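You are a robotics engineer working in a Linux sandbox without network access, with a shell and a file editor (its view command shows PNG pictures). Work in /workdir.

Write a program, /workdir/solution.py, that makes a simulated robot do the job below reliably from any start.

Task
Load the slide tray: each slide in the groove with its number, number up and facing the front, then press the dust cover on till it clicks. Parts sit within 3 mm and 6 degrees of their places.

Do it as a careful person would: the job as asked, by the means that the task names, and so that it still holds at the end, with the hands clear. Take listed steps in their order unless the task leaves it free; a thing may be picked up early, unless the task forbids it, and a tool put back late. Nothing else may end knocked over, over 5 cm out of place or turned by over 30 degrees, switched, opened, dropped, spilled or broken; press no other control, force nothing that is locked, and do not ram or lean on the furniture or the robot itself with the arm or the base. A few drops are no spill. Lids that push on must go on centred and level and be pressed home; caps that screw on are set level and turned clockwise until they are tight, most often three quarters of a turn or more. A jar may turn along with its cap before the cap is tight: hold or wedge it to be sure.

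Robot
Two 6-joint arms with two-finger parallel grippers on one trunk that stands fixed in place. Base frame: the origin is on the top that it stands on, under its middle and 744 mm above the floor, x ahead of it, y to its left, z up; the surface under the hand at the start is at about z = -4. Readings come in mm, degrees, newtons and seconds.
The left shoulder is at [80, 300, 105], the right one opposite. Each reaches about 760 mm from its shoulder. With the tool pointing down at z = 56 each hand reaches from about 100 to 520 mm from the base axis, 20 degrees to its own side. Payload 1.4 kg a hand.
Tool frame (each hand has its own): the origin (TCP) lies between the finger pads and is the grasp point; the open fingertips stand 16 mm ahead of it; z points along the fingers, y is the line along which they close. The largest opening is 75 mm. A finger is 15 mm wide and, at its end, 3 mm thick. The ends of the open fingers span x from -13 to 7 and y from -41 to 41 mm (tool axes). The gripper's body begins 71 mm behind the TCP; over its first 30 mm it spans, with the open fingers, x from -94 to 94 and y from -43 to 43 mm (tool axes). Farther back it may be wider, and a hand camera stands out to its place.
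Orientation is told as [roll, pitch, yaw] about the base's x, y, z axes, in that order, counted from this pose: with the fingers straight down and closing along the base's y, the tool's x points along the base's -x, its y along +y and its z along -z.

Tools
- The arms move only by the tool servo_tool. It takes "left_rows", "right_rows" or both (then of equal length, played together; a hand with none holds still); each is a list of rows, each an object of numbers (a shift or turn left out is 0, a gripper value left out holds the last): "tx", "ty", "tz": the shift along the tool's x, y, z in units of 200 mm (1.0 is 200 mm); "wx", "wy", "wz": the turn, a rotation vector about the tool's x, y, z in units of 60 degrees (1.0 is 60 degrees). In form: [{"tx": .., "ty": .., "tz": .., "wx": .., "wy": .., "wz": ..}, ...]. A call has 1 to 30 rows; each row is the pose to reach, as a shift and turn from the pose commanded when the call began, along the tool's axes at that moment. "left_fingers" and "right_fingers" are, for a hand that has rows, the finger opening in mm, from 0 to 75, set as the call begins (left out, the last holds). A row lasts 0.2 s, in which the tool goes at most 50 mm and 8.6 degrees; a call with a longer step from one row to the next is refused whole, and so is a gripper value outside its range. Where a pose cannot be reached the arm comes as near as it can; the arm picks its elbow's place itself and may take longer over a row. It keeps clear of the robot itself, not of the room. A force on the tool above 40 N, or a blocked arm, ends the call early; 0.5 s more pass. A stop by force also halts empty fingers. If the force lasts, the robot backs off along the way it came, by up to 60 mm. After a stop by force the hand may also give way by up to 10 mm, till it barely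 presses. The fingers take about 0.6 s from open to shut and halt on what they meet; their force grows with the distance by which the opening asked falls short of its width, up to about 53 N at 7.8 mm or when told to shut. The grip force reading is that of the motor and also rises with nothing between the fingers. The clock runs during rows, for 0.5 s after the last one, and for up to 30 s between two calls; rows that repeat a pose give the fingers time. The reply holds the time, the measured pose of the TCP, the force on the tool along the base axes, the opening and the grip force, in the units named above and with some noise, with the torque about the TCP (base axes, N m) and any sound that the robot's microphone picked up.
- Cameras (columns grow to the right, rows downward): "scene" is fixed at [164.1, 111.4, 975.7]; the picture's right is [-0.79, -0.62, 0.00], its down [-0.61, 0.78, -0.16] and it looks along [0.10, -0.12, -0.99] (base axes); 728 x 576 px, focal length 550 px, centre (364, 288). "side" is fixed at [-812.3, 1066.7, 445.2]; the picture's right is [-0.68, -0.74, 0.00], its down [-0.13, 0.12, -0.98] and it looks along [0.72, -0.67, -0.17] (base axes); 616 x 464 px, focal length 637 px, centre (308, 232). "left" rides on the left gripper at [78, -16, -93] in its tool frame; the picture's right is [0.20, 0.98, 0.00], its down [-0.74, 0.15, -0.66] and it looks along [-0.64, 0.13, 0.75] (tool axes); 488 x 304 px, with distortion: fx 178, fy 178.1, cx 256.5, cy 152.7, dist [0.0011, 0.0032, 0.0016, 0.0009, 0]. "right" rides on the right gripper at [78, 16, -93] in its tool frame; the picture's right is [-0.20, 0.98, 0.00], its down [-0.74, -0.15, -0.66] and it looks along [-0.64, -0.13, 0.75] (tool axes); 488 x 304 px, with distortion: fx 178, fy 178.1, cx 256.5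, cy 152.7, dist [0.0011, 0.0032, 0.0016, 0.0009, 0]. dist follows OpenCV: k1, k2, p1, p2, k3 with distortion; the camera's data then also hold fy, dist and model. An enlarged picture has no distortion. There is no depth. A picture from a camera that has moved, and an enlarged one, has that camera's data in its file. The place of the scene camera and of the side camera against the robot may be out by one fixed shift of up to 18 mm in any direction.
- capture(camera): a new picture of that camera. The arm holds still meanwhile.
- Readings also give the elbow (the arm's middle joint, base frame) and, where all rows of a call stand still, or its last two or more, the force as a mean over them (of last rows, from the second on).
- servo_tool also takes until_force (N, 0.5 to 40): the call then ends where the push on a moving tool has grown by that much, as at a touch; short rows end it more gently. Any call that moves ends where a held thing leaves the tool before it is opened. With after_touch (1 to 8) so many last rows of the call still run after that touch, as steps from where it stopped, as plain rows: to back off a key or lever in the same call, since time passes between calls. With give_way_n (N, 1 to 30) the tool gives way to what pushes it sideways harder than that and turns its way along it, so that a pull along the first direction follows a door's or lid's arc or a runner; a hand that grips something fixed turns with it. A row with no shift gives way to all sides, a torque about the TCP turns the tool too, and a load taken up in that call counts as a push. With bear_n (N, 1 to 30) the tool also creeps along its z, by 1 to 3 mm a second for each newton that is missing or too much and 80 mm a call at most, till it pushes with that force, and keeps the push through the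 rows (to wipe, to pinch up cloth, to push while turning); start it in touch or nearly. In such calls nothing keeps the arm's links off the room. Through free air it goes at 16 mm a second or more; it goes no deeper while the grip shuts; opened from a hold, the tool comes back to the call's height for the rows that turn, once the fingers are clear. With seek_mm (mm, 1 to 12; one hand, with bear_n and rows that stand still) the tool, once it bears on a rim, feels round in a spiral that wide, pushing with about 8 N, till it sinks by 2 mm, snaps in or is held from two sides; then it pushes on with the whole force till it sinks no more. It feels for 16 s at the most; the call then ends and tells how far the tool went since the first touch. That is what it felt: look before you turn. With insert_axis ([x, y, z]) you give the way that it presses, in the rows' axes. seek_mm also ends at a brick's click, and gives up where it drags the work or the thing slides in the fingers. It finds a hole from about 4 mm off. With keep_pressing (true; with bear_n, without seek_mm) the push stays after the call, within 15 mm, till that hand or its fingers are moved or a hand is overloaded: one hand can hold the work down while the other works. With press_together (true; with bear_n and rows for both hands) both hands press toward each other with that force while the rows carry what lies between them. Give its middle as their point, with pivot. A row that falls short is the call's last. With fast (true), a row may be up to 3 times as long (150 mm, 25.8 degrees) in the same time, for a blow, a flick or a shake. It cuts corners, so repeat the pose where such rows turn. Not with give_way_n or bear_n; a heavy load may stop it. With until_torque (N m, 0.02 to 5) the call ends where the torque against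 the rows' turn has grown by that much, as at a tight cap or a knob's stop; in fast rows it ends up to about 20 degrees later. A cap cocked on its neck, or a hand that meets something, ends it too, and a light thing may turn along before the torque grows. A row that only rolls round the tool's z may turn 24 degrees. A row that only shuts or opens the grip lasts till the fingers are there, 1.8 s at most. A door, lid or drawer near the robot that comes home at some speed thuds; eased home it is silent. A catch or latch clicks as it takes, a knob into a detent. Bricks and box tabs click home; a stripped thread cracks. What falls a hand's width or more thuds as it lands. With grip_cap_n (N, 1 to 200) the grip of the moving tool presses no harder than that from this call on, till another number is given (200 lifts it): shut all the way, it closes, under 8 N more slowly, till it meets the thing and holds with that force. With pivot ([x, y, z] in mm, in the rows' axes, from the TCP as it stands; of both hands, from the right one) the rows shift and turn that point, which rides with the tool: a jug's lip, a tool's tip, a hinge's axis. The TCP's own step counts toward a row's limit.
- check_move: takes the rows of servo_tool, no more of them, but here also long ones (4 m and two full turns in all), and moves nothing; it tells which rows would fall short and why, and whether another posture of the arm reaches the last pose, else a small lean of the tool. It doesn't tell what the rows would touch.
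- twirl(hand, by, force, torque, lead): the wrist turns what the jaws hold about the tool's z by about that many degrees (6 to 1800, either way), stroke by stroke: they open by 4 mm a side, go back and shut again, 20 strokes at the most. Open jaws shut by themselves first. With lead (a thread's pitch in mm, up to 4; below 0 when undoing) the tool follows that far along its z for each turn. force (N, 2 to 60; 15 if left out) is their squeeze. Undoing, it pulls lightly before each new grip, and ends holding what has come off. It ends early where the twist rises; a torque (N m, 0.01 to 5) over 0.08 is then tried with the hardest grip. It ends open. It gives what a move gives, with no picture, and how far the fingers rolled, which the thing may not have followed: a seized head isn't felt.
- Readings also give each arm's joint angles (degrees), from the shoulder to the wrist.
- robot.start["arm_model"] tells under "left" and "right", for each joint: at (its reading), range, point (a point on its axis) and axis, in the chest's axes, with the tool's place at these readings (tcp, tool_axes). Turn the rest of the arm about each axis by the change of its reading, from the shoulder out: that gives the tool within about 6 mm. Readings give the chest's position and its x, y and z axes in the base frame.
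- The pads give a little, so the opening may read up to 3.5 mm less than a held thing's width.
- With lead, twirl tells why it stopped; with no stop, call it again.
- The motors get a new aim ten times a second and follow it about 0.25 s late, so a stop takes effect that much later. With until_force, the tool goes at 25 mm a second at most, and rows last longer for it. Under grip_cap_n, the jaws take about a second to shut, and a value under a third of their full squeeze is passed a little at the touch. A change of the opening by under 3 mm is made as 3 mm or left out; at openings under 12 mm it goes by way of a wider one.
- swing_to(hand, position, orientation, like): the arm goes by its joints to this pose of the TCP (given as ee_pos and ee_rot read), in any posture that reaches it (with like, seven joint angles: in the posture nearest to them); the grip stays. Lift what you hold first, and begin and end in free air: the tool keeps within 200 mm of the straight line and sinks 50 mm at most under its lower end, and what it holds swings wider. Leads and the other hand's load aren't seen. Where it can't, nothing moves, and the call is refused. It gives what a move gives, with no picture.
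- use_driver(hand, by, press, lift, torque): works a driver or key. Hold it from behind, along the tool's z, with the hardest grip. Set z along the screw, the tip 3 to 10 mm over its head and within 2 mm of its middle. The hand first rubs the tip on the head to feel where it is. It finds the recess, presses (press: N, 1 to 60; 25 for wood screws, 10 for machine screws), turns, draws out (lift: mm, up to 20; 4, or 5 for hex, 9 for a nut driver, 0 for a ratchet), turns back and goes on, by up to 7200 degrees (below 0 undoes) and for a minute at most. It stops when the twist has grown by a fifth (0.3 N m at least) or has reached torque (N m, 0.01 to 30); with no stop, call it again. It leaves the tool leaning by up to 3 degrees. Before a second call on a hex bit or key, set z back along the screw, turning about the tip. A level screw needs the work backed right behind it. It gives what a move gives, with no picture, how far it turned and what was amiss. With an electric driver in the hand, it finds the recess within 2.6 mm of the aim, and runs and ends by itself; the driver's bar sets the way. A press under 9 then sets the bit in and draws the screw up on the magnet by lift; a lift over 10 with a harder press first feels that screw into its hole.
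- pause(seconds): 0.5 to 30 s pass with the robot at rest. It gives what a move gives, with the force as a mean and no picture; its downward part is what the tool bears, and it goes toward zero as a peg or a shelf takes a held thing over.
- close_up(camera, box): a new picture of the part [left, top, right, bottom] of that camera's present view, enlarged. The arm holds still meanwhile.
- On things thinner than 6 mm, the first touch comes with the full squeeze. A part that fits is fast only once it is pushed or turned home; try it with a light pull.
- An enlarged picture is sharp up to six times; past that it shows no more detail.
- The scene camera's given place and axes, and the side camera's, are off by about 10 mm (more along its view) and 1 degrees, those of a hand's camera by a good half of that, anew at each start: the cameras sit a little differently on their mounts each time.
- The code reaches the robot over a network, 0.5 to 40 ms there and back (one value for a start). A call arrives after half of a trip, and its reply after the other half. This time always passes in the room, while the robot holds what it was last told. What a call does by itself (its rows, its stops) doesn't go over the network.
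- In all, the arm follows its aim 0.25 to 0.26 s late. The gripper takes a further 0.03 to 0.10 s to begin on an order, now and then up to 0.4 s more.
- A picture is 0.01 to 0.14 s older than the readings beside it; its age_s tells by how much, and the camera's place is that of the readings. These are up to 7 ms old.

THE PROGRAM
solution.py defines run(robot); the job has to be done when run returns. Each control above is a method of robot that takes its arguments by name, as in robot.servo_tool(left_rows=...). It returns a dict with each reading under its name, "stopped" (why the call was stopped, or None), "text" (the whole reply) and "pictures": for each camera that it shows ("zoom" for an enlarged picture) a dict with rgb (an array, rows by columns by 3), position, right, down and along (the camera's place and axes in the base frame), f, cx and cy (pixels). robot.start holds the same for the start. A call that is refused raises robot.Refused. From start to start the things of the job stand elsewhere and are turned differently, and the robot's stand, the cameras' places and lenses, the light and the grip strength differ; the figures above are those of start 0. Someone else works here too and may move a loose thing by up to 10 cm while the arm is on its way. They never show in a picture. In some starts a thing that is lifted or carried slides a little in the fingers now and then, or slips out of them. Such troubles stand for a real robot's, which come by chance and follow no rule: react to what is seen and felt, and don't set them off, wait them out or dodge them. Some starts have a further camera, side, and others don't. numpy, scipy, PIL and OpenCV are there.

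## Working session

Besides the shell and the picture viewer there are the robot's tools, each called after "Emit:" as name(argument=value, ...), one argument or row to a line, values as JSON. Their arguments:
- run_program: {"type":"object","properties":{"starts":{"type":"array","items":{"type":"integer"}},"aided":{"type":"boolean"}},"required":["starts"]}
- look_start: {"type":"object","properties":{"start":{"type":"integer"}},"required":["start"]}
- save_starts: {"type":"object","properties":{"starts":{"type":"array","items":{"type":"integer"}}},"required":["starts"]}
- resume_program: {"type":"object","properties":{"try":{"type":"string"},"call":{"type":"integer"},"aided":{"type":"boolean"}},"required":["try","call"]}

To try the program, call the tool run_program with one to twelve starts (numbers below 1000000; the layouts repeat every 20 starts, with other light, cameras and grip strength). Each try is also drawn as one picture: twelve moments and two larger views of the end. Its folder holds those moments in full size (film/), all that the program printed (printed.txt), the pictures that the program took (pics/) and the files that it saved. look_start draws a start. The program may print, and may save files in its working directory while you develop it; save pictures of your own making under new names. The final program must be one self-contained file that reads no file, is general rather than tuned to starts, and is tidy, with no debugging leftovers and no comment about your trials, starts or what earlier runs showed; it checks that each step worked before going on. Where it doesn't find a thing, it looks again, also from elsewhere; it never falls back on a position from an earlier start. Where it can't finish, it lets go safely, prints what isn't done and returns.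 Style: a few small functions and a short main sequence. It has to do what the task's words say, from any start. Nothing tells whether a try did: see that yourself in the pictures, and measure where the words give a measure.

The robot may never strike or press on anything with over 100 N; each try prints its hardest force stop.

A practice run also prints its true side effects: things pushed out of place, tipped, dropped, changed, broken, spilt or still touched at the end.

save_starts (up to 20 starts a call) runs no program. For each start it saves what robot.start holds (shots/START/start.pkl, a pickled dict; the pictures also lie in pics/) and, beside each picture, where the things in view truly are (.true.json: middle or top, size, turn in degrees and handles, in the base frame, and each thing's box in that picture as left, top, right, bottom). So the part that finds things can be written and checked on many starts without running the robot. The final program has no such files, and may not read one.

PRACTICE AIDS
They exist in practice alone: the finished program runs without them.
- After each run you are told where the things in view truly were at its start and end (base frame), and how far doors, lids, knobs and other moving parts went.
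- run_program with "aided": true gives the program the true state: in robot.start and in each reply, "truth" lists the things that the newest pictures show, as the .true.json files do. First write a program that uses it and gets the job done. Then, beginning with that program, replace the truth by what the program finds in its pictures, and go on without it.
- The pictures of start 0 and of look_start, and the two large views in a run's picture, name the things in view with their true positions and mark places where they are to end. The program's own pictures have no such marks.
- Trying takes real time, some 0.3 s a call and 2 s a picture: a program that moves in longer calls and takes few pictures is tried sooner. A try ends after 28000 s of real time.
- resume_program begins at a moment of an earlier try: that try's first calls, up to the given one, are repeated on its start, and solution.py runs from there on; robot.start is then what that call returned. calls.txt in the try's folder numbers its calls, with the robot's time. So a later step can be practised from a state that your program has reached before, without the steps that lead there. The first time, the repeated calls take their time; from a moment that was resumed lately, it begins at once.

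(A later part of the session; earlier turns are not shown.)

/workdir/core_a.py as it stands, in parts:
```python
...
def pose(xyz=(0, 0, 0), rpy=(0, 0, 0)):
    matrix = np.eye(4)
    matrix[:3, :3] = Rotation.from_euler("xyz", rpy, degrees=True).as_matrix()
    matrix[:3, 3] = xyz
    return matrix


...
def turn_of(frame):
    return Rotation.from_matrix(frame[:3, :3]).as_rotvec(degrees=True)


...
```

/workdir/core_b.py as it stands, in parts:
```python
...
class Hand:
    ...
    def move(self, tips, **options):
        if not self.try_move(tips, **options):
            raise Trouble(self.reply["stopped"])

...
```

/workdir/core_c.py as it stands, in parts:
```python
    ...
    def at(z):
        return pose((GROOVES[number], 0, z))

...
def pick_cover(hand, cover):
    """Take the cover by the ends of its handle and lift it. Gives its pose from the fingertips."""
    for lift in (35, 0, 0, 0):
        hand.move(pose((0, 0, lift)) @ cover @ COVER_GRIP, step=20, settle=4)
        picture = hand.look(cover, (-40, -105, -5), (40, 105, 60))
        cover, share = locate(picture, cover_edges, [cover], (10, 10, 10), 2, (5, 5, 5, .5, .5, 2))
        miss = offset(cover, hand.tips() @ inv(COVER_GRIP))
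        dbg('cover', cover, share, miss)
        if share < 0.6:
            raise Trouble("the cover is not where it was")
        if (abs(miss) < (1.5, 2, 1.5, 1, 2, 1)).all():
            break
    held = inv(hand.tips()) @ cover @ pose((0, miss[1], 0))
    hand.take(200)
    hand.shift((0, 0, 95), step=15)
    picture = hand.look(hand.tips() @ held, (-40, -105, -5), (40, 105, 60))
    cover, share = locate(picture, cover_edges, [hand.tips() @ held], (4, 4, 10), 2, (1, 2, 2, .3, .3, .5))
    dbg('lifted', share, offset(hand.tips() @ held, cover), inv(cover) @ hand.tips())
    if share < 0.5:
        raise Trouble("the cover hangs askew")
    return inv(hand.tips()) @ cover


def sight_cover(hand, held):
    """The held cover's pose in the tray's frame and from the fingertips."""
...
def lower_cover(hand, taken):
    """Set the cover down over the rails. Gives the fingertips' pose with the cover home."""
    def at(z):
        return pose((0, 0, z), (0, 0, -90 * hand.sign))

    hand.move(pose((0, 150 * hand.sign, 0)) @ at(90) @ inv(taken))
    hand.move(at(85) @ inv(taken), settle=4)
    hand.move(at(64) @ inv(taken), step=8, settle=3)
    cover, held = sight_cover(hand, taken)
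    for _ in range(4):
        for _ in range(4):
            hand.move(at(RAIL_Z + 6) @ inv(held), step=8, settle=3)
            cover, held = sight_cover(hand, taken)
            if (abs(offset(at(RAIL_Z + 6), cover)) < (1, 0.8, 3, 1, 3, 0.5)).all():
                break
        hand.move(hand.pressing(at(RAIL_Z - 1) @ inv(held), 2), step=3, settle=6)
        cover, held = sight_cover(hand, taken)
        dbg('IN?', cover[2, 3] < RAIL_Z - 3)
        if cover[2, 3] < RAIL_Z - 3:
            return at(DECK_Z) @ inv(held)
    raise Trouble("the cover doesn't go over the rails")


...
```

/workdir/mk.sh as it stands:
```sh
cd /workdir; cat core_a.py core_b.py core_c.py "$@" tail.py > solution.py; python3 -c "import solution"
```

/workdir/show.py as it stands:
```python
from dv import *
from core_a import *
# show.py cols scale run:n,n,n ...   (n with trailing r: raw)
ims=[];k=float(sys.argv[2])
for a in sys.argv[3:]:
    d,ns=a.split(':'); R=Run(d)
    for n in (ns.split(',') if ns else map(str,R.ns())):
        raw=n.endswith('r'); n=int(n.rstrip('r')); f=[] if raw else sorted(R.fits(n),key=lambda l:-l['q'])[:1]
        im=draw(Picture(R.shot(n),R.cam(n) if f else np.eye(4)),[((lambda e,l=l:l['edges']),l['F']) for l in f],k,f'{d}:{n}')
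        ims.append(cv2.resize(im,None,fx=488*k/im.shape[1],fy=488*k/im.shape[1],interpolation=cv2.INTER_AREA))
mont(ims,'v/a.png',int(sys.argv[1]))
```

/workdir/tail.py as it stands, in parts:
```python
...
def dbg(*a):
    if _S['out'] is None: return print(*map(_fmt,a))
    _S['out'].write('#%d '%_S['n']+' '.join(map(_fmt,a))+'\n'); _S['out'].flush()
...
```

```bash
cd /workdir && for s in 3; do grep -v -e " mv " -e NOTE runs/028_start$s/dbg.txt | tac | sed '/DEV DROP/q' | tac | awk '!/ cover \[/ || NF>9 || $NF>0.78' | head -30 | cut -c1-120; done; python3 st.py '028*' | cut -c1-150
```

```text
#384 TROUBLE DEV DROP cover 2
#387 TRUTH 0 [7.8 -121.9 40.0] 209.00 7
#405 cover [-4.7 26.6 -4.4 2.8 3.7 -89.4] 0.92
#409 cover [7.8 -118.2 4.8 0.1 6.7 116.9] 0.91
#411 cover [4.6 -125.1 11.1 0.1 7.7 118.0] 0.74 [3.8 -4.6 32.0 -1.0 -0.5 -1.0]
#413 cover [4.4 -124.7 9.9 -1.0 8.3 117.5] 0.83 [0.5 -0.7 1.7 -0.2 -1.5 0.3]
#415 cover [5.0 -125.4 9.6 -2.1 8.2 117.2] 0.75 [0.8 -0.7 0.7 0.3 -0.7 0.4]
#418 lifted 0.75 [-4.0 -1.1 2.5 0.1 0.4 -0.3] [4.0 1.0 44.2 0.3 -31.0 0.7]
#422 bearings [0.0 0.0 0.0 0.0 -0.0 0.0] 0
#422 held [-0.0 1.5 65.9 0.1 -0.0 90.4] 0.76 grip [3.2 0.4 44.0 0.1 -31.0 0.6]
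#424 bearings [0.0 0.0 -0.0 -0.0 0.0 0.0] 0
#424 held [2.9 3.6 55.8 0.3 -2.5 89.5] 0.66 grip [4.3 0.7 43.2 0.3 -31.1 0.7]
#426 bearings [0.0 0.0 0.0 0.0 -0.0 0.0] 0
#426 held [2.4 4.4 55.1 0.5 -2.3 89.5] 0.74 grip [3.9 0.5 43.7 0.1 -31.1 0.7]
#428 bearings [0.0 0.0 0.0 -0.0 -0.0 -0.0] 0
#428 held [2.3 4.5 55.4 0.5 -2.3 89.6] 0.69 grip [3.9 0.4 43.5 0.2 -31.1 0.6]
#430 bearings [-0.0 0.0 0.0 0.0 -0.0 -0.0] 0
#430 held [2.6 4.4 55.3 0.5 -2.3 89.6] 0.70 grip [3.9 0.4 43.7 0.2 -31.2 0.7]
#432 bearings [0.0 0.0 0.0 0.0 0.0 0.0] 0
#432 held [2.9 9.7 52.1 0.9 -3.2 89.4] 0.77 grip [1.5 0.2 44.5 0.2 -31.4 0.7]
#432 IN? False
#434 bearings [0.0 0.0 0.0 -0.0 -0.0 0.0] 0
#434 held [3.6 9.6 53.0 1.2 -3.0 89.9] 0.73 grip [1.6 0.3 44.4 0.2 -31.4 0.7]
#436 bearings [0.0 0.0 0.0 0.0 0.0 0.0] 0
#436 held [3.8 9.7 52.9 1.2 -3.0 89.9] 0.76 grip [1.4 0.2 44.6 0.2 -31.4 0.7]
#438 bearings [0.0 0.0 0.0 0.0 -0.0 -0.0] 0
#438 held [4.0 8.3 53.5 1.3 -3.3 90.0] 0.69 grip [3.0 0.6 43.9 0.3 -31.2 0.7]
#440 bearings [0.0 -0.0 0.0 0.0 0.0 0.0] 0
#440 held [3.7 8.8 53.3 1.1 -3.2 89.9] 0.68 grip [3.1 0.6 43.9 0.4 -31.2 0.7]
#442 bearings [0.0 0.0 0.0 -0.0 0.0 0.0] 0
028_start1 
   #7 TROUBLE DEV blind 
   #16 TROUBLE DEV blind #17 short[('9.0', '1.0')] lean11=-31.0 lean10=-30.4 lean9=-32.0 lean8=-31.1 lean7=-30.5 lean6=-31.3 lean5=-31.1 lean4=-32.0 l
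   #386 TROUBLE DEV DROP cover 1 #436'snap'
028_start13 
   #7 TROUBLE DEV blind 
   #16 TROUBLE DEV blind #17 short[('10.0', '1.0')] 
   #19 TROUBLE the tray doesn't show in the left camera #22 short[('10.0', '1.0')] 
   #24 TROUBLE the tray doesn't show in the right camera lean11=-14.0 #112 slip11 [-0.1 0.1 37.5 -0.5 -13.5 -0.8] lean10=-30.6 #136 slip10 [-1.9 -0.4 
   #404 TROUBLE DEV DROP cover 1 #428 short[('3.0', '3.0')] #456'snap'
028_start3 
   #7 TROUBLE DEV blind 
   #16 TROUBLE DEV blind #17 short[('11.0', '1.0')] 
   #19 TROUBLE the tray doesn't show in the left camera #22 short[('10.0', '1.0')] lean11=-31.1 lean10=-30.6 lean9=-32.3 lean8=-30.7 lean7=-30.7 lean6
   #384 TROUBLE DEV DROP cover 2 #417 short[('5.0', '0.0')] coverretry coverretry coverretry coverretry 
   #462 TROUBLE the cover doesn't go over the rails 
   #516 TROUBLE the cover was not found
```

```bash
cd /workdir && python3 - <<'E'
import glob,re
for f in sorted(glob.glob('runs/01[68]*/dbg.txt')+glob.glob('runs/02[568]*/dbg.txt')):
    t=open(f).read()
    if 'lifted' in t:
        t=t[t.rindex('lifted'):]; b=re.findall(r'bearings \[(.*?)\] (\d+)',t)
        if b: print(f[5:-8],b[0][0],[int(x[1]) for x in b][:6],end=' | ')
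E
n=$(grep -A8 lifted runs/028_start1/dbg.txt | grep bearings | tail -2| head -1 | cut -d' ' -f1 | tr -d '#'); python3 show.py 3 1.1 028_start3:422,424 028_start1:$n
```

```text
016_start13 -0.3 -1.0 -0.2 0.2 -0.0 -0.5 [6, 9, 9, 11] | 016_start14 0.8 2.5 2.2 -0.3 0.1 0.2 [5, 9, 10, 9, 11] | 016_start16 -0.5 2.2 2.7 -0.7 0.0 -0.1 [9, 11, 11, 11] | 016_start17 -0.3 2.1 1.4 -0.9 0.0 -0.1 [7, 10, 11, 11] | 016_start19 0.4 1.2 0.8 0.5 0.0 -0.5 [8, 11, 11] | 016_start22 1.5 1.6 0.3 0.8 0.0 -0.7 [5, 8, 10] | 018_start40 2.4 1.9 0.5 -0.6 0.1 0.2 [5, 9, 11] | 018_start41 0.7 0.5 -0.7 -0.4 0.0 -0.3 [6, 10, 11] | 018_start42 -0.0 1.1 2.2 -0.6 0.0 -0.4 [9, 11, 11, 11] | 018_start43 0.9 2.4 2.4 0.2 0.1 -0.1 [6, 10, 10, 10, 11] | 018_start44 1.8 2.9 -1.2 -0.8 0.0 -0.4 [6, 10, 11, 10, 10, 11] | 018_start45 1.2 1.6 1.5 -0.5 0.1 -0.0 [4, 8, 8, 9, 8, 10] | 018_start46 2.0 1.4 -0.4 -0.7 0.0 -0.0 [5, 9, 11] | 018_start48 -0.1 1.1 1.5 -0.2 0.0 -0.2 [4, 8, 9] | 018_start49 0.6 1.8 1.3 -0.3 0.0 -0.2 [6, 10, 11] | 018_start50 0.7 1.7 0.1 -0.8 0.0 0.0 [5, 8, 10] | 018_start51 0.0 0.0 0.0 0.0 -0.0 0.0 [0, 6, 6, 8] | 025_start0 1.0 2.8 2.4 -0.3 0.1 -0.1 [4, 7, 7, 9] | 025_start1 0.6 1.4 0.4 -0.5 0.0 0.1 [5, 9, 9, 11] | 026_start7 1.9 -1.9 1.8 -0.6 0.1 0.5 [5, 9, 10] | 026_start8 0.9 -1.7 1.8 0.6 0.1 0.3 [7, 11, 11] | 028_start1 1.1 1.8 0.8 -0.5 0.0 0.2 [6, 9, 9, 9, 10, 11] | 028_start13 0.5 1.6 -2.1 -0.1 -0.0 -0.5 [5, 8, 8, 9, 8, 11] | 028_start3 0.0 0.0 0.0 0.0 -0.0 0.0 [0, 0, 0, 0, 0, 0] | 
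```

View /workdir/v/a.png

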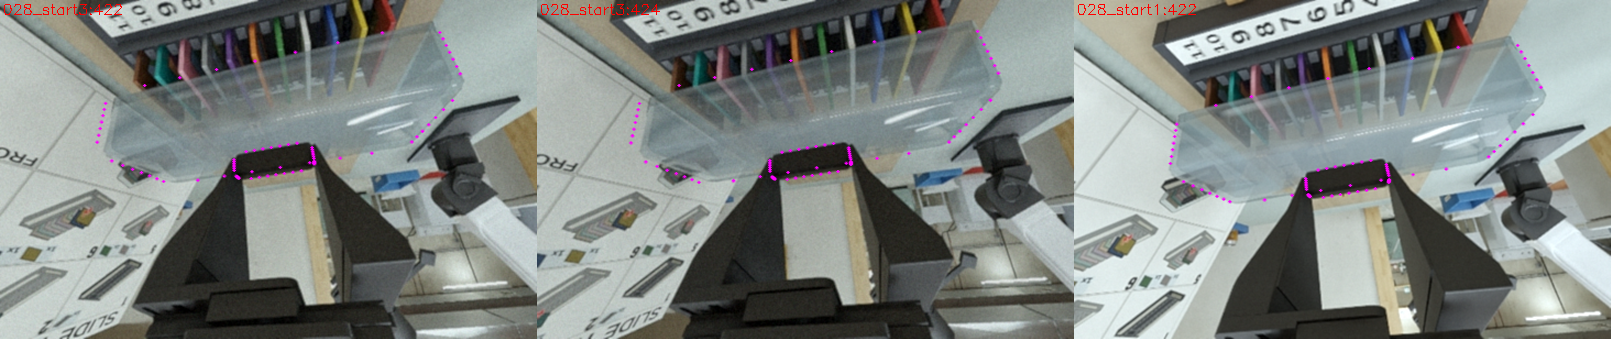

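```bash
cd /workdir && python3 - <<'E'
c=open('core_c.py').read()
c=c.replace('''    for lift in (35, 0, 0, 0):
''','''    tilt = 4
    if cover[2, 3] < 6 and cover[2, 2] > 0.999:
        cover, tilt = pose(cover[:3, 3], (0, 0, turn_of(cover)[2])), 0.5
    for lift in (35, 0, 0, 0):
''').replace("(10, 10, 10), 2, (5, 5, 5, .5, .5, 2))","(10, 10, 10), 2, (5, 5, 5, tilt, tilt, 2))")
c=c.replace('''    hand.move(at(85) @ inv(taken), settle=4)
    hand.move(at(64) @ inv(taken), step=8, settle=3)
''','''    hand.move(pose((0, 40 * hand.sign, 0)) @ at(85) @ inv(taken), settle=4)
    _, held = sight_cover(hand, taken)
    hand.move(at(82) @ inv(held), step=15)
    hand.move(at(64) @ inv(held), step=8, settle=3)
''')
open('core_c.py','w').write(c)
E
sh mk.sh
```

```text
(no output)
```

Emit:
run_program(
  starts=[53,54,55,56,57,58,59,60,61,62,63,64],
)

```text
start 53: the program ran to its end; ended at 620 s after 396 calls; force stops 0; side effects: none; picture: runs/029_start53/film.png
truly, at the start (base frame, mm): red slide middle [422.0, 110.0, 30.0], turned -91.0 degrees; yellow slide middle [252.0, -228.0, 30.0], turned -91.0 degrees; blue slide middle [347.0, 111.0, 30.0], turned -91.0 degrees; white slide middle [325.0, -389.0, 30.0], turned -91.0 degrees; green slide middle [250.0, -388.0, 30.0], turned -91.0 degrees; orange slide middle [346.0, 31.0, 30.0], turned -91.0 degrees; purple slide middle [327.0, -229.0, 30.0], turned -91.0 degrees; grey slide middle [421.0, 30.0, 30.0], turned -91.0 degrees; pink slide middle [326.0, -309.0, 30.0], turned -91.0 degrees; teal slide middle [348.0, 191.0, 30.0], turned -91.0 degrees; brown slide middle [251.0, -308.0, 30.0], turned -91.0 degrees; dust cover middle [406.0, -310.0, 33.0], turned -1.0 degrees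; slide tray middle [309.0, -98.0, 21.0], turned -91.0 degrees; slide tray board middle [309.0, -98.0, 8.0], turned -91.0 degrees; slide tray leaflet middle [573.0, -78.0, 130.0], turned -91.0 degrees
truly, at the end (base frame, mm): red slide middle [228.0, -98.0, 35.0], turned -91.0 degrees; yellow slide middle [245.0, -98.0, 35.0], turned -91.0 degrees; blue slide middle [261.0, -98.0, 35.0], turned -91.0 degrees; white slide middle [276.0, -99.0, 35.0], turned -91.0 degrees; green slide middle [293.0, -98.0, 35.0], turned -91.0 degrees; orange slide middle [308.0, -99.0, 35.0], turned -90.0 degrees; purple slide middle [324.0, -99.0, 35.0], turned -91.0 degrees; grey slide middle [340.0, -99.0, 35.0], turned -90.0 degrees; pink slide middle [357.0, -99.0, 35.0], turned -91.0 degrees; teal slide middle [373.0, -100.0, 35.0], turned -90.0 degrees; brown slide middle [389.0, -100.0, 35.0], turned -91.0 degrees; dust cover middle [308.0, -99.0, 55.0], turned 90.0 degrees; slide tray middle [308.0, -99.0, 21.0], turned -91.0 degrees; slide tray board middle [309.0, -99.0, 8.0], turned -91.0 degrees; slide tray leaflet middle [573.0, -78.0, 130.0], turned -91.0 degrees

start 54: the program ran to its end; ended at 608 s after 387 calls; force stops 0; side effects: none; picture: runs/029_start54/film.png
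truly, at the start (base frame, mm): red slide middle [454.0, 206.0, 26.0], turned -96.0 degrees; yellow slide middle [256.0, -116.0, 26.0], turned -96.0 degrees; blue slide middle [379.0, 214.0, 26.0], turned -96.0 degrees; white slide middle [315.0, -283.0, 26.0], turned -96.0 degrees; green slide middle [240.0, -275.0, 26.0], turned -96.0 degrees; orange slide middle [371.0, 134.0, 26.0], turned -96.0 degrees; purple slide middle [331.0, -123.0, 26.0], turned -96.0 degrees; grey slide middle [446.0, 127.0, 26.0], turned -96.0 degrees; pink slide middle [323.0, -203.0, 26.0], turned -96.0 degrees; teal slide middle [387.0, 293.0, 26.0], turned -96.0 degrees; brown slide middle [248.0, -196.0, 26.0], turned -96.0 degrees; dust cover middle [402.0, -211.0, 29.0], turned -6.0 degrees; slide tray middle [324.0, 8.0, 16.0], turned -96.0 degrees; slide tray board middle [324.0, 8.0, 4.0], turned -96.0 degrees; slide tray leaflet middle [593.0, -7.0, 125.0], turned -96.0 degrees
truly, at the end (base frame, mm): red slide middle [244.0, 15.0, 31.0], turned -96.0 degrees; yellow slide middle [260.0, 14.0, 31.0], turned -96.0 degrees; blue slide middle [276.0, 12.0, 31.0], turned -96.0 degrees; white slide middle [292.0, 10.0, 31.0], turned -96.0 degrees; green slide middle [308.0, 10.0, 31.0], turned -96.0 degrees; orange slide middle [324.0, 8.0, 31.0], turned -95.0 degrees; purple slide middle [340.0, 6.0, 31.0], turned -96.0 degrees; grey slide middle [356.0, 4.0, 31.0], turned -96.0 degrees; pink slide middle [372.0, 3.0, 31.0], turned -96.0 degrees; teal slide middle [387.0, 1.0, 31.0], turned -96.0 degrees; brown slide middle [404.0, -1.0, 31.0], turned -95.0 degrees; dust cover middle [324.0, 7.0, 51.0], turned 85.0 degrees; slide tray middle [324.0, 7.0, 16.0], turned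 -96.0 degrees; slide tray board middle [324.0, 8.0, 4.0], turned -96.0 degrees; slide tray leaflet middle [593.0, -7.0, 125.0], turned -96.0 degrees

start 55: the program ran to its end; ended at 595 s after 378 calls; force stops 0; side effects: none; picture: runs/029_start55/film.png
truly, at the start (base frame, mm): red slide middle [459.0, 200.0, 29.0], turned -89.0 degrees; yellow slide middle [300.0, -143.0, 29.0], turned -89.0 degrees; blue slide middle [384.0, 198.0, 29.0], turned -89.0 degrees; white slide middle [377.0, -302.0, 29.0], turned -89.0 degrees; green slide middle [302.0, -303.0, 29.0], turned -89.0 degrees; orange slide middle [386.0, 118.0, 29.0], turned -89.0 degrees; purple slide middle [375.0, -142.0, 29.0], turned -89.0 degrees; grey slide middle [461.0, 120.0, 29.0], turned -89.0 degrees; pink slide middle [376.0, -222.0, 29.0], turned -89.0 degrees; teal slide middle [383.0, 278.0, 29.0], turned -89.0 degrees; brown slide middle [301.0, -223.0, 29.0], turned -89.0 degrees; dust cover middle [456.0, -221.0, 32.0], turned 1.0 degrees; slide tray middle [353.0, -12.0, 20.0], turned -89.0 degrees; slide tray board middle [353.0, -12.0, 7.0], turned -89.0 degrees; slide tray leaflet middle [626.0, 47.0, 129.0], turned -90.0 degrees
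truly, at the end (base frame, mm): red slide middle [273.0, -15.0, 34.0], turned -89.0 degrees; yellow slide middle [289.0, -14.0, 34.0], turned -89.0 degrees; blue slide middle [305.0, -14.0, 34.0], turned -89.0 degrees; white slide middle [321.0, -13.0, 34.0], turned -89.0 degrees; green slide middle [337.0, -13.0, 34.0], turned -89.0 degrees; orange slide middle [353.0, -13.0, 34.0], turned -89.0 degrees; purple slide middle [369.0, -12.0, 34.0], turned -89.0 degrees; grey slide middle [385.0, -12.0, 34.0], turned -89.0 degrees; pink slide middle [401.0, -12.0, 34.0], turned -89.0 degrees; teal slide middle [416.0, -12.0, 34.0], turned -89.0 degrees; brown slide middle [433.0, -12.0, 34.0], turned -89.0 degrees; dust cover middle [353.0, -13.0, 54.0], turned 91.0 degrees; slide tray middle [353.0, -13.0, 20.0], turned -89.0 degrees; slide tray board middle [353.0, -12.0, 7.0], turned -89.0 degrees

start 56: the program ran to its end; ended at 588 s after 373 calls; force stops 0; side effects: none; picture: runs/029_start56/film.png
truly, at the start (base frame, mm): red slide middle [457.0, 164.0, 33.0], turned -86.0 degrees; yellow slide middle [314.0, -186.0, 33.0], turned -86.0 degrees; blue slide middle [382.0, 159.0, 33.0], turned -86.0 degrees; white slide middle [399.0, -341.0, 33.0], turned -86.0 degrees; green slide middle [324.0, -345.0, 33.0], turned -86.0 degrees; orange slide middle [387.0, 80.0, 33.0], turned -86.0 degrees; purple slide middle [389.0, -181.0, 33.0], turned -86.0 degrees; grey slide middle [462.0, 84.0, 33.0], turned -86.0 degrees; pink slide middle [394.0, -261.0, 33.0], turned -86.0 degrees; teal slide middle [377.0, 239.0, 33.0], turned -86.0 degrees; brown slide middle [319.0, -266.0, 33.0], turned -86.0 degrees; dust cover middle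 [474.0, -256.0, 36.0], turned 4.0 degrees; slide tray middle [361.0, -52.0, 23.0], turned -86.0 degrees; slide tray board middle [361.0, -52.0, 11.0], turned -86.0 degrees; slide tray leaflet middle [629.0, -33.0, 132.0], turned -89.0 degrees
truly, at the end (base frame, mm): red slide middle [280.0, -59.0, 38.0], turned -86.0 degrees; yellow slide middle [296.0, -57.0, 38.0], turned -86.0 degrees; blue slide middle [312.0, -56.0, 38.0], turned -86.0 degrees; white slide middle [328.0, -55.0, 38.0], turned -86.0 degrees; green slide middle [344.0, -54.0, 38.0], turned -86.0 degrees; orange slide middle [360.0, -53.0, 38.0], turned -86.0 degrees; purple slide middle [376.0, -52.0, 38.0], turned -86.0 degrees; grey slide middle [392.0, -51.0, 38.0], turned -86.0 degrees; pink slide middle [408.0, -50.0, 38.0], turned -86.0 degrees; teal slide middle [424.0, -49.0, 38.0], turned -86.0 degrees; brown slide middle [440.0, -48.0, 38.0], turned -86.0 degrees; dust cover middle [360.0, -53.0, 58.0], turned 94.0 degrees; slide tray middle [360.0, -53.0, 23.0], turned -86.0 degrees; slide tray board middle [361.0, -52.0, 11.0], turned -86.0 degrees

start 57: the program ran to its end; ended at 597 s after 379 calls; force stops 0; side effects: none; picture: runs/029_start57/film.png
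truly, at the start (base frame, mm): red slide middle [472.0, 248.0, 33.0], turned -93.0 degrees; yellow slide middle [290.0, -83.0, 33.0], turned -93.0 degrees; blue slide middle [397.0, 251.0, 33.0], turned -93.0 degrees; white slide middle [356.0, -247.0, 33.0], turned -93.0 degrees; green slide middle [281.0, -243.0, 33.0], turned -93.0 degrees; orange slide middle [393.0, 172.0, 33.0], turned -93.0 degrees; purple slide middle [364.0, -87.0, 33.0], turned -93.0 degrees; grey slide middle [468.0, 168.0, 33.0], turned -93.0 degrees; pink slide middle [360.0, -167.0, 33.0], turned -93.0 degrees; teal slide middle [401.0, 331.0, 33.0], turned -93.0 degrees; brown slide middle [285.0, -163.0, 33.0], turned -93.0 degrees; dust cover middle [440.0, -171.0, 36.0], turned -3.0 degrees; slide tray middle [351.0, 44.0, 23.0], turned -93.0 degrees; slide tray board middle [351.0, 44.0, 11.0], turned -93.0 degrees; slide tray leaflet middle [621.0, 92.0, 132.0], turned -95.0 degrees
truly, at the end (base frame, mm): red slide middle [272.0, 48.0, 38.0], turned -93.0 degrees; yellow slide middle [288.0, 47.0, 38.0], turned -93.0 degrees; blue slide middle [304.0, 45.0, 38.0], turned -93.0 degrees; white slide middle [320.0, 45.0, 38.0], turned -93.0 degrees; green slide middle [336.0, 45.0, 38.0], turned -93.0 degrees; orange slide middle [352.0, 43.0, 38.0], turned -93.0 degrees; purple slide middle [368.0, 42.0, 38.0], turned -93.0 degrees; grey slide middle [384.0, 42.0, 38.0], turned -93.0 degrees; pink slide middle [400.0, 41.0, 38.0], turned -93.0 degrees; teal slide middle [416.0, 40.0, 38.0], turned -93.0 degrees; brown slide middle [432.0, 40.0, 38.0], turned -93.0 degrees; dust cover middle [352.0, 43.0, 58.0], turned 87.0 degrees; slide tray middle [352.0, 43.0, 23.0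], turned -93.0 degrees; slide tray board middle [351.0, 44.0, 11.0], turned -93.0 degrees; slide tray leaflet middle [621.0, 92.0, 132.0], turned -95.0 degrees

start 58: the program ran to its end; ended at 652 s after 410 calls; force stops 0; side effects: none; picture: runs/029_start58/film.png
truly, at the start (base frame, mm): red slide middle [448.0, 150.0, 32.0], turned -97.0 degrees; yellow slide middle [243.0, -167.0, 32.0], turned -97.0 degrees; blue slide middle [374.0, 159.0, 32.0], turned -97.0 degrees; white slide middle [298.0, -335.0, 32.0], turned -97.0 degrees; green slide middle [224.0, -326.0, 32.0], turned -97.0 degrees; orange slide middle [364.0, 80.0, 32.0], turned -97.0 degrees; purple slide middle [318.0, -176.0, 32.0], turned -97.0 degrees; grey slide middle [438.0, 71.0, 32.0], turned -97.0 degrees; pink slide middle [308.0, -256.0, 32.0], turned -97.0 degrees; teal slide middle [383.0, 239.0, 32.0], turned -97.0 degrees; brown slide middle [234.0, -247.0, 32.0], turned -97.0 degrees; dust cover middle [387.0, -265.0, 35.0], turned -7.0 degrees; slide tray leaflet middle [574.0, -85.0, 132.0], turned -96.0 degrees; slide tray middle [313.0, -45.0, 23.0], turned -97.0 degrees; slide tray board middle [313.0, -45.0, 10.0], turned -97.0 degrees
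truly, at the end (base frame, mm): red slide middle [234.0, -36.0, 37.0], turned -96.0 degrees; yellow slide middle [250.0, -37.0, 37.0], turned -97.0 degrees; blue slide middle [266.0, -39.0, 37.0], turned -96.0 degrees; white slide middle [282.0, -42.0, 37.0], turned -97.0 degrees; green slide middle [298.0, -43.0, 37.0], turned -96.0 degrees; orange slide middle [314.0, -45.0, 37.0], turned -96.0 degrees; purple slide middle [330.0, -48.0, 37.0], turned -97.0 degrees; grey slide middle [345.0, -49.0, 37.0], turned -96.0 degrees; pink slide middle [361.0, -51.0, 37.0], turned -97.0 degrees; teal slide middle [377.0, -53.0, 37.0], turned -96.0 degrees; brown slide middle [393.0, -54.0, 37.0], turned -97.0 degrees; dust cover middle [314.0, -45.0, 57.0], turned 84.0 degrees; slide tray middle [314.0, -45.0, 23.0], turned -97.0 degrees; slide tray board middle [314.0, -45.0, 10.0], turned -97.0 degrees; slide tray leaflet middle [574.0, -85.0, 132.0], turned -96.0 degrees

start 59: the program ran to its end; ended at 589 s after 375 calls; force stops 0; side effects: none; picture: runs/029_start59/film.png
truly, at the start (base frame, mm): red slide middle [499.0, 245.0, 27.0], turned -94.0 degrees; yellow slide middle [313.0, -84.0, 27.0], turned -94.0 degrees; blue slide middle [424.0, 250.0, 27.0], turned -94.0 degrees; white slide middle [378.0, -248.0, 27.0], turned -94.0 degrees; green slide middle [303.0, -243.0, 27.0], turned -94.0 degrees; orange slide middle [419.0, 170.0, 27.0], turned -94.0 degrees; purple slide middle [388.0, -88.0, 27.0], turned -94.0 degrees; grey slide middle [494.0, 165.0, 27.0], turned -94.0 degrees; pink slide middle [383.0, -168.0, 27.0], turned -94.0 degrees; teal slide middle [429.0, 330.0, 27.0], turned -94.0 degrees; brown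 slide middle [308.0, -164.0, 27.0], turned -94.0 degrees; dust cover middle [463.0, -173.0, 30.0], turned -4.0 degrees; slide tray middle [376.0, 43.0, 17.0], turned -94.0 degrees; slide tray board middle [376.0, 43.0, 5.0], turned -94.0 degrees; slide tray leaflet middle [642.0, 15.0, 126.0], turned -92.0 degrees
truly, at the end (base frame, mm): red slide middle [296.0, 48.0, 32.0], turned -94.0 degrees; yellow slide middle [312.0, 46.0, 32.0], turned -94.0 degrees; blue slide middle [329.0, 45.0, 32.0], turned -93.0 degrees; white slide middle [344.0, 45.0, 32.0], turned -94.0 degrees; green slide middle [360.0, 43.0, 32.0], turned -93.0 degrees; orange slide middle [376.0, 42.0, 32.0], turned -93.0 degrees; purple slide middle [392.0, 41.0, 32.0], turned -94.0 degrees; grey slide middle [408.0, 41.0, 32.0], turned -93.0 degrees; pink slide middle [424.0, 39.0, 32.0], turned -94.0 degrees; teal slide middle [441.0, 39.0, 32.0], turned -93.0 degrees; brown slide middle [456.0, 37.0, 32.0], turned -94.0 degrees; dust cover middle [376.0, 42.0, 52.0], turned 87.0 degrees; slide tray middle [376.0, 42.0, 17.0], turned -93.0 degrees; slide tray board middle [376.0, 43.0, 5.0], turned -94.0 degrees

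start 60: the program ran to its end; ended at 592 s after 378 calls; force stops 0; side effects: none; picture: runs/029_start60/film.png
truly, at the start (base frame, mm): red slide middle [425.0, 223.0, 27.0], turned -88.0 degrees; yellow slide middle [274.0, -124.0, 27.0], turned -88.0 degrees; blue slide middle [350.0, 220.0, 27.0], turned -88.0 degrees; white slide middle [356.0, -280.0, 27.0], turned -88.0 degrees; green slide middle [281.0, -284.0, 27.0], turned -88.0 degrees; orange slide middle [353.0, 140.0, 27.0], turned -88.0 degrees; purple slide middle [349.0, -121.0, 27.0], turned -88.0 degrees; grey slide middle [428.0, 143.0, 27.0], turned -88.0 degrees; pink slide middle [352.0, -201.0, 27.0], turned -88.0 degrees; teal slide middle [347.0, 300.0, 27.0], turned -88.0 degrees; brown slide middle [277.0, -204.0, 27.0], turned -88.0 degrees; dust cover middle [432.0, -197.0, 30.0], turned 2.0 degrees; slide tray middle [324.0, 8.0, 18.0], turned -88.0 degrees; slide tray board middle [324.0, 8.0, 5.0], turned -88.0 degrees; slide tray leaflet middle [590.0, 18.0, 127.0], turned -89.0 degrees
truly, at the end (base frame, mm): red slide middle [244.0, 5.0, 32.0], turned -87.0 degrees; yellow slide middle [259.0, 6.0, 32.0], turned -88.0 degrees; blue slide middle [275.0, 6.0, 32.0], turned -87.0 degrees; white slide middle [292.0, 6.0, 32.0], turned -88.0 degrees; green slide middle [308.0, 8.0, 32.0], turned -88.0 degrees; orange slide middle [323.0, 8.0, 32.0], turned -88.0 degrees; purple slide middle [340.0, 9.0, 32.0], turned -88.0 degrees; grey slide middle [356.0, 10.0, 32.0], turned -88.0 degrees; pink slide middle [371.0, 10.0, 32.0], turned -87.0 degrees; teal slide middle [387.0, 11.0, 32.0], turned -87.0 degrees; brown slide middle [404.0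, 12.0, 32.0], turned -88.0 degrees; dust cover middle [324.0, 8.0, 52.0], turned 92.0 degrees; slide tray middle [324.0, 8.0, 18.0], turned -88.0 degrees; slide tray board middle [324.0, 8.0, 5.0], turned -88.0 degrees; slide tray leaflet middle [590.0, 18.0, 127.0], turned -89.0 degrees

start 61: the program ran to its end; ended at 595 s after 379 calls; force stops 0; side effects: none; picture: runs/029_start61/film.png
truly, at the start (base frame, mm): red slide middle [484.0, 142.0, 30.0], turned -94.0 degrees; yellow slide middle [298.0, -187.0, 30.0], turned -94.0 degrees; blue slide middle [410.0, 147.0, 30.0], turned -94.0 degrees; white slide middle [362.0, -351.0, 30.0], turned -94.0 degrees; green slide middle [287.0, -346.0, 30.0], turned -94.0 degrees; orange slide middle [404.0, 67.0, 30.0], turned -94.0 degrees; purple slide middle [373.0, -192.0, 30.0], turned -94.0 degrees; grey slide middle [479.0, 62.0, 30.0], turned -94.0 degrees; pink slide middle [367.0, -271.0, 30.0], turned -94.0 degrees; teal slide middle [415.0, 227.0, 30.0], turned -94.0 degrees; brown slide middle [293.0, -267.0, 30.0], turned -94.0 degrees; dust cover middle [447.0, -277.0, 33.0], turned -4.0 degrees; slide tray middle [361.0, -61.0, 20.0], turned -94.0 degrees; slide tray board middle [361.0, -61.0, 8.0], turned -94.0 degrees; slide tray leaflet middle [630.0, -78.0, 129.0], turned -96.0 degrees
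truly, at the end (base frame, mm): red slide middle [281.0, -56.0, 35.0], turned -93.0 degrees; yellow slide middle [297.0, -56.0, 35.0], turned -94.0 degrees; blue slide middle [313.0, -57.0, 35.0], turned -93.0 degrees; white slide middle [329.0, -58.0, 35.0], turned -94.0 degrees; green slide middle [345.0, -60.0, 35.0], turned -94.0 degrees; orange slide middle [361.0, -61.0, 35.0], turned -93.0 degrees; purple slide middle [377.0, -61.0, 35.0], turned -93.0 degrees; grey slide middle [393.0, -63.0, 35.0], turned -93.0 degrees; pink slide middle [409.0, -64.0, 35.0], turned -94.0 degrees; teal slide middle [424.0, -64.0, 35.0], turned -93.0 degrees; brown slide middle [441.0, -65.0, 35.0], turned -94.0 degrees; dust cover middle [361.0, -61.0, 55.0], turned 86.0 degrees; slide tray middle [361.0, -61.0, 20.0], turned -94.0 degrees; slide tray board middle [361.0, -60.0, 8.0], turned -94.0 degrees

start 62: the program ran to its end; ended at 613 s after 384 calls; force stops 0; side effects: none; picture: runs/029_start62/film.png
truly, at the start (base frame, mm): red slide middle [450.0, 195.0, 31.0], turned -90.0 degrees; yellow slide middle [287.0, -146.0, 31.0], turned -90.0 degrees; blue slide middle [375.0, 195.0, 31.0], turned -90.0 degrees; white slide middle [363.0, -306.0, 31.0], turned -90.0 degrees; green slide middle [288.0, -306.0, 31.0], turned -90.0 degrees; orange slide middle [376.0, 115.0, 31.0], turned -90.0 degrees; purple slide middle [362.0, -146.0, 31.0], turned -90.0 degrees; grey slide middle [451.0, 115.0, 31.0], turned -90.0 degrees; pink slide middle [363.0, -226.0, 31.0], turned -90.0 degrees; teal slide middle [375.0, 275.0, 31.0], turned -90.0 degrees; brown slide middle [288.0, -226.0, 31.0], turned -90.0 degrees; dust cover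 middle [443.0, -225.0, 34.0], turned 0.0 degrees; slide tray middle [342.0, -16.0, 22.0], turned -90.0 degrees; slide tray board middle [342.0, -16.0, 9.0], turned -90.0 degrees; slide tray leaflet middle [613.0, 18.0, 131.0], turned -90.0 degrees
truly, at the end (base frame, mm): red slide middle [261.0, -17.0, 36.0], turned -90.0 degrees; yellow slide middle [277.0, -17.0, 36.0], turned -90.0 degrees; blue slide middle [294.0, -17.0, 36.0], turned -90.0 degrees; white slide middle [310.0, -16.0, 36.0], turned -90.0 degrees; green slide middle [325.0, -17.0, 36.0], turned -90.0 degrees; orange slide middle [341.0, -16.0, 36.0], turned -90.0 degrees; purple slide middle [357.0, -16.0, 36.0], turned -90.0 degrees; grey slide middle [373.0, -17.0, 36.0], turned -90.0 degrees; pink slide middle [389.0, -15.0, 36.0], turned -90.0 degrees; teal slide middle [405.0, -16.0, 36.0], turned -90.0 degrees; brown slide middle [421.0, -16.0, 36.0], turned -90.0 degrees; dust cover middle [341.0, -16.0, 56.0], turned 91.0 degrees; slide tray middle [341.0, -16.0, 22.0], turned -90.0 degrees; slide tray board middle [342.0, -16.0, 9.0], turned -90.0 degrees

start 63: the program ran to its end; ended at 603 s after 382 calls; force stops 0; side effects: none; picture: runs/029_start63/film.png
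truly, at the start (base frame, mm): red slide middle [477.0, 169.0, 27.0], turned -96.0 degrees; yellow slide middle [278.0, -152.0, 27.0], turned -96.0 degrees; blue slide middle [403.0, 177.0, 27.0], turned -96.0 degrees; white slide middle [337.0, -319.0, 27.0], turned -96.0 degrees; green slide middle [262.0, -312.0, 27.0], turned -96.0 degrees; orange slide middle [394.0, 97.0, 27.0], turned -96.0 degrees; purple slide middle [353.0, -160.0, 27.0], turned -96.0 degrees; grey slide middle [469.0, 89.0, 27.0], turned -96.0 degrees; pink slide middle [345.0, -240.0, 27.0], turned -96.0 degrees; teal slide middle [411.0, 256.0, 27.0], turned -96.0 degrees; brown slide middle [270.0, -232.0, 27.0], turned -96.0 degrees; dust cover middle [424.0, -248.0, 30.0], turned -6.0 degrees; slide tray middle [346.0, -29.0, 17.0], turned -96.0 degrees; slide tray board middle [346.0, -29.0, 5.0], turned -96.0 degrees; slide tray leaflet middle [607.0, -39.0, 126.0], turned -97.0 degrees
truly, at the end (base frame, mm): red slide middle [266.0, -21.0, 32.0], turned -95.0 degrees; yellow slide middle [282.0, -23.0, 32.0], turned -95.0 degrees; blue slide middle [299.0, -25.0, 32.0], turned -95.0 degrees; white slide middle [315.0, -26.0, 32.0], turned -95.0 degrees; green slide middle [331.0, -27.0, 32.0], turned -95.0 degrees; orange slide middle [346.0, -29.0, 32.0], turned -95.0 degrees; purple slide middle [362.0, -30.0, 32.0], turned -95.0 degrees; grey slide middle [378.0, -31.0, 32.0], turned -95.0 degrees; pink slide middle [394.0, -33.0, 32.0], turned -95.0 degrees; teal slide middle [410.0, -35.0, 32.0], turned -95.0 degrees; brown slide middle [426.0, -37.0, 32.0], turned -96.0 degrees; dust cover middle [346.0, -29.0, 52.0], turned 85.0 degrees; slide tray middle [346.0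, -29.0, 17.0], turned -95.0 degrees; slide tray board middle [346.0, -29.0, 5.0], turned -96.0 degrees; slide tray leaflet middle [607.0, -39.0, 126.0], turned -97.0 degrees

start 64: the program ran to its end; ended at 608 s after 386 calls; force stops 0; side effects: none; picture: runs/029_start64/film.png
truly, at the start (base frame, mm): red slide middle [473.0, 167.0, 28.0], turned -93.0 degrees; yellow slide middle [291.0, -164.0, 28.0], turned -93.0 degrees; blue slide middle [398.0, 171.0, 28.0], turned -93.0 degrees; white slide middle [358.0, -328.0, 28.0], turned -93.0 degrees; green slide middle [283.0, -324.0, 28.0], turned -93.0 degrees; orange slide middle [394.0, 91.0, 28.0], turned -93.0 degrees; purple slide middle [366.0, -168.0, 28.0], turned -93.0 degrees; grey slide middle [469.0, 87.0, 28.0], turned -93.0 degrees; pink slide middle [362.0, -248.0, 28.0], turned -93.0 degrees; teal slide middle [402.0, 251.0, 28.0], turned -93.0 degrees; brown slide middle [287.0, -244.0, 28.0], turned -93.0 degrees; dust cover middle [442.0, -252.0, 31.0], turned -3.0 degrees; slide tray middle [352.0, -37.0, 19.0], turned -93.0 degrees; slide tray board middle [352.0, -37.0, 6.0], turned -93.0 degrees; slide tray leaflet middle [626.0, -10.0, 128.0], turned -95.0 degrees
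truly, at the end (base frame, mm): red slide middle [273.0, -34.0, 33.0], turned -92.0 degrees; yellow slide middle [289.0, -35.0, 33.0], turned -93.0 degrees; blue slide middle [305.0, -36.0, 33.0], turned -93.0 degrees; white slide middle [321.0, -36.0, 33.0], turned -93.0 degrees; green slide middle [337.0, -38.0, 33.0], turned -93.0 degrees; orange slide middle [353.0, -38.0, 33.0], turned -92.0 degrees; purple slide middle [369.0, -39.0, 33.0], turned -93.0 degrees; grey slide middle [385.0, -40.0, 33.0], turned -93.0 degrees; pink slide middle [401.0, -40.0, 33.0], turned -93.0 degrees; teal slide middle [416.0, -40.0, 33.0], turned -93.0 degrees; brown slide middle [433.0, -41.0, 33.0], turned -93.0 degrees; dust cover middle [353.0, -38.0, 54.0], turned 88.0 degrees; slide tray middle [353.0, -38.0, 19.0], turned -93.0 degrees; slide tray board middle [352.0, -37.0, 6.0], turned -93.0 degrees
```

```bash
cd /workdir && python3 st.py '029*' | cut -c1-200 | head -60; cat fin.sh; sh fin.sh; wc solution.py
```

```text
029_start53 lean11=-13.2 lean10=-30.6 lean9=-31.5 lean8=-31.0 lean7=-30.5 lean6=-31.4 lean5=-30.9 lean4=-31.4 lean3=-30.8 lean2=-30.9 lean1=-29.8 #390'snap'
029_start54 lean11=-31.4 lean10=-30.7 lean9=-32.0 lean8=-31.2 lean7=-30.7 lean6=-31.5 lean5=-25.3 lean4=-31.8 lean3=-30.9 lean2=-31.2 lean1=-30.1 #381'snap'
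029_start55 lean11=-31.5 lean10=-30.7 lean9=-31.9 lean8=-30.9 lean7=-30.7 lean6=-31.4 lean5=-31.3 lean4=-31.7 lean3=-31.0 lean2=-31.2 lean1=-29.8 #372'snap'
029_start56 lean11=-31.9 #82 slip11 [-2.2 0.4 36.9 -0.8 -31.7 -1.0] lean10=-30.7 #108 slip10 [-2.6 -0.3 35.8 0.1 -30.9 0.0] lean9=-31.9 lean8=-30.9 lean7=-31.1 lean6=-31.5 lean5=-31.5 lean4=-31.6 lean
029_start57 lean11=-31.3 lean10=-30.5 lean9=-31.9 lean8=-29.9 lean7=-30.7 lean6=-31.2 lean5=-31.3 lean4=-31.7 lean3=-30.7 lean2=-31.2 lean1=-29.6 #373'snap'
029_start58 lean11=-30.9 lean10=-30.5 lean9=-32.0 lean8=-30.6 lean7=-30.6 lean6=-31.4 lean5=-1.2 lean4=-32.1 lean3=-30.6 lean2=-31.3 lean1=-30.2 #404'snap'
029_start59 lean11=-31.2 lean10=-30.7 lean9=-31.8 lean8=-30.5 lean7=-30.6 lean6=-31.6 lean5=-31.1 lean4=-31.5 lean3=-31.9 lean2=-31.2 lean1=-30.2 #369'snap'
029_start60 lean11=-32.1 lean10=-30.7 lean9=-32.4 lean8=-30.9 lean7=-31.3 lean6=-31.5 lean5=-26.0 lean4=-32.3 lean3=-30.9 lean2=-31.7 lean1=-30.1 #372'snap'
029_start61 lean11=-31.5 lean10=-30.6 lean9=-31.8 lean8=-30.7 lean7=-30.8 lean6=-31.4 lean5=-31.3 lean4=-31.4 lean3=-31.1 lean2=-31.3 lean1=-30.1 #373'snap'
029_start62 lean11=-31.4 lean10=-30.4 lean9=-32.3 lean8=-30.4 lean7=-31.0 lean6=-31.5 lean5=-25.6 lean4=-32.3 lean3=-30.7 lean2=-31.7 lean1=-29.3 #378'snap'
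029_start63 lean11=-31.1 lean10=-30.7 lean9=-31.9 #130 slip9 [-0.3 0.2 43.3 -1.1 -30.8 0.1] lean8=-31.0 #156 slip8 [-1.2 -0.0 35.7 0.7 -30.1 -0.9] lean7=-30.5 lean6=-31.7 lean5=-12.9 lean4=-31.4 lean3
029_start64 lean11=-31.1 lean10=-30.8 lean9=-32.0 lean8=-31.0 lean7=-30.5 lean6=-31.5 lean5=-25.1 lean4=-31.8 lean3=-31.0 lean2=-31.3 lean1=-30.5 #380'snap'
cd /workdir; cat core_a.py core_b.py core_c.py | grep -v '^\s*dbg' > solution.py; python3 -c "import solution"; grep -n dbg solution.py; wc -l solution.py
933 solution.py
  933  5224 41661 solution.py
```

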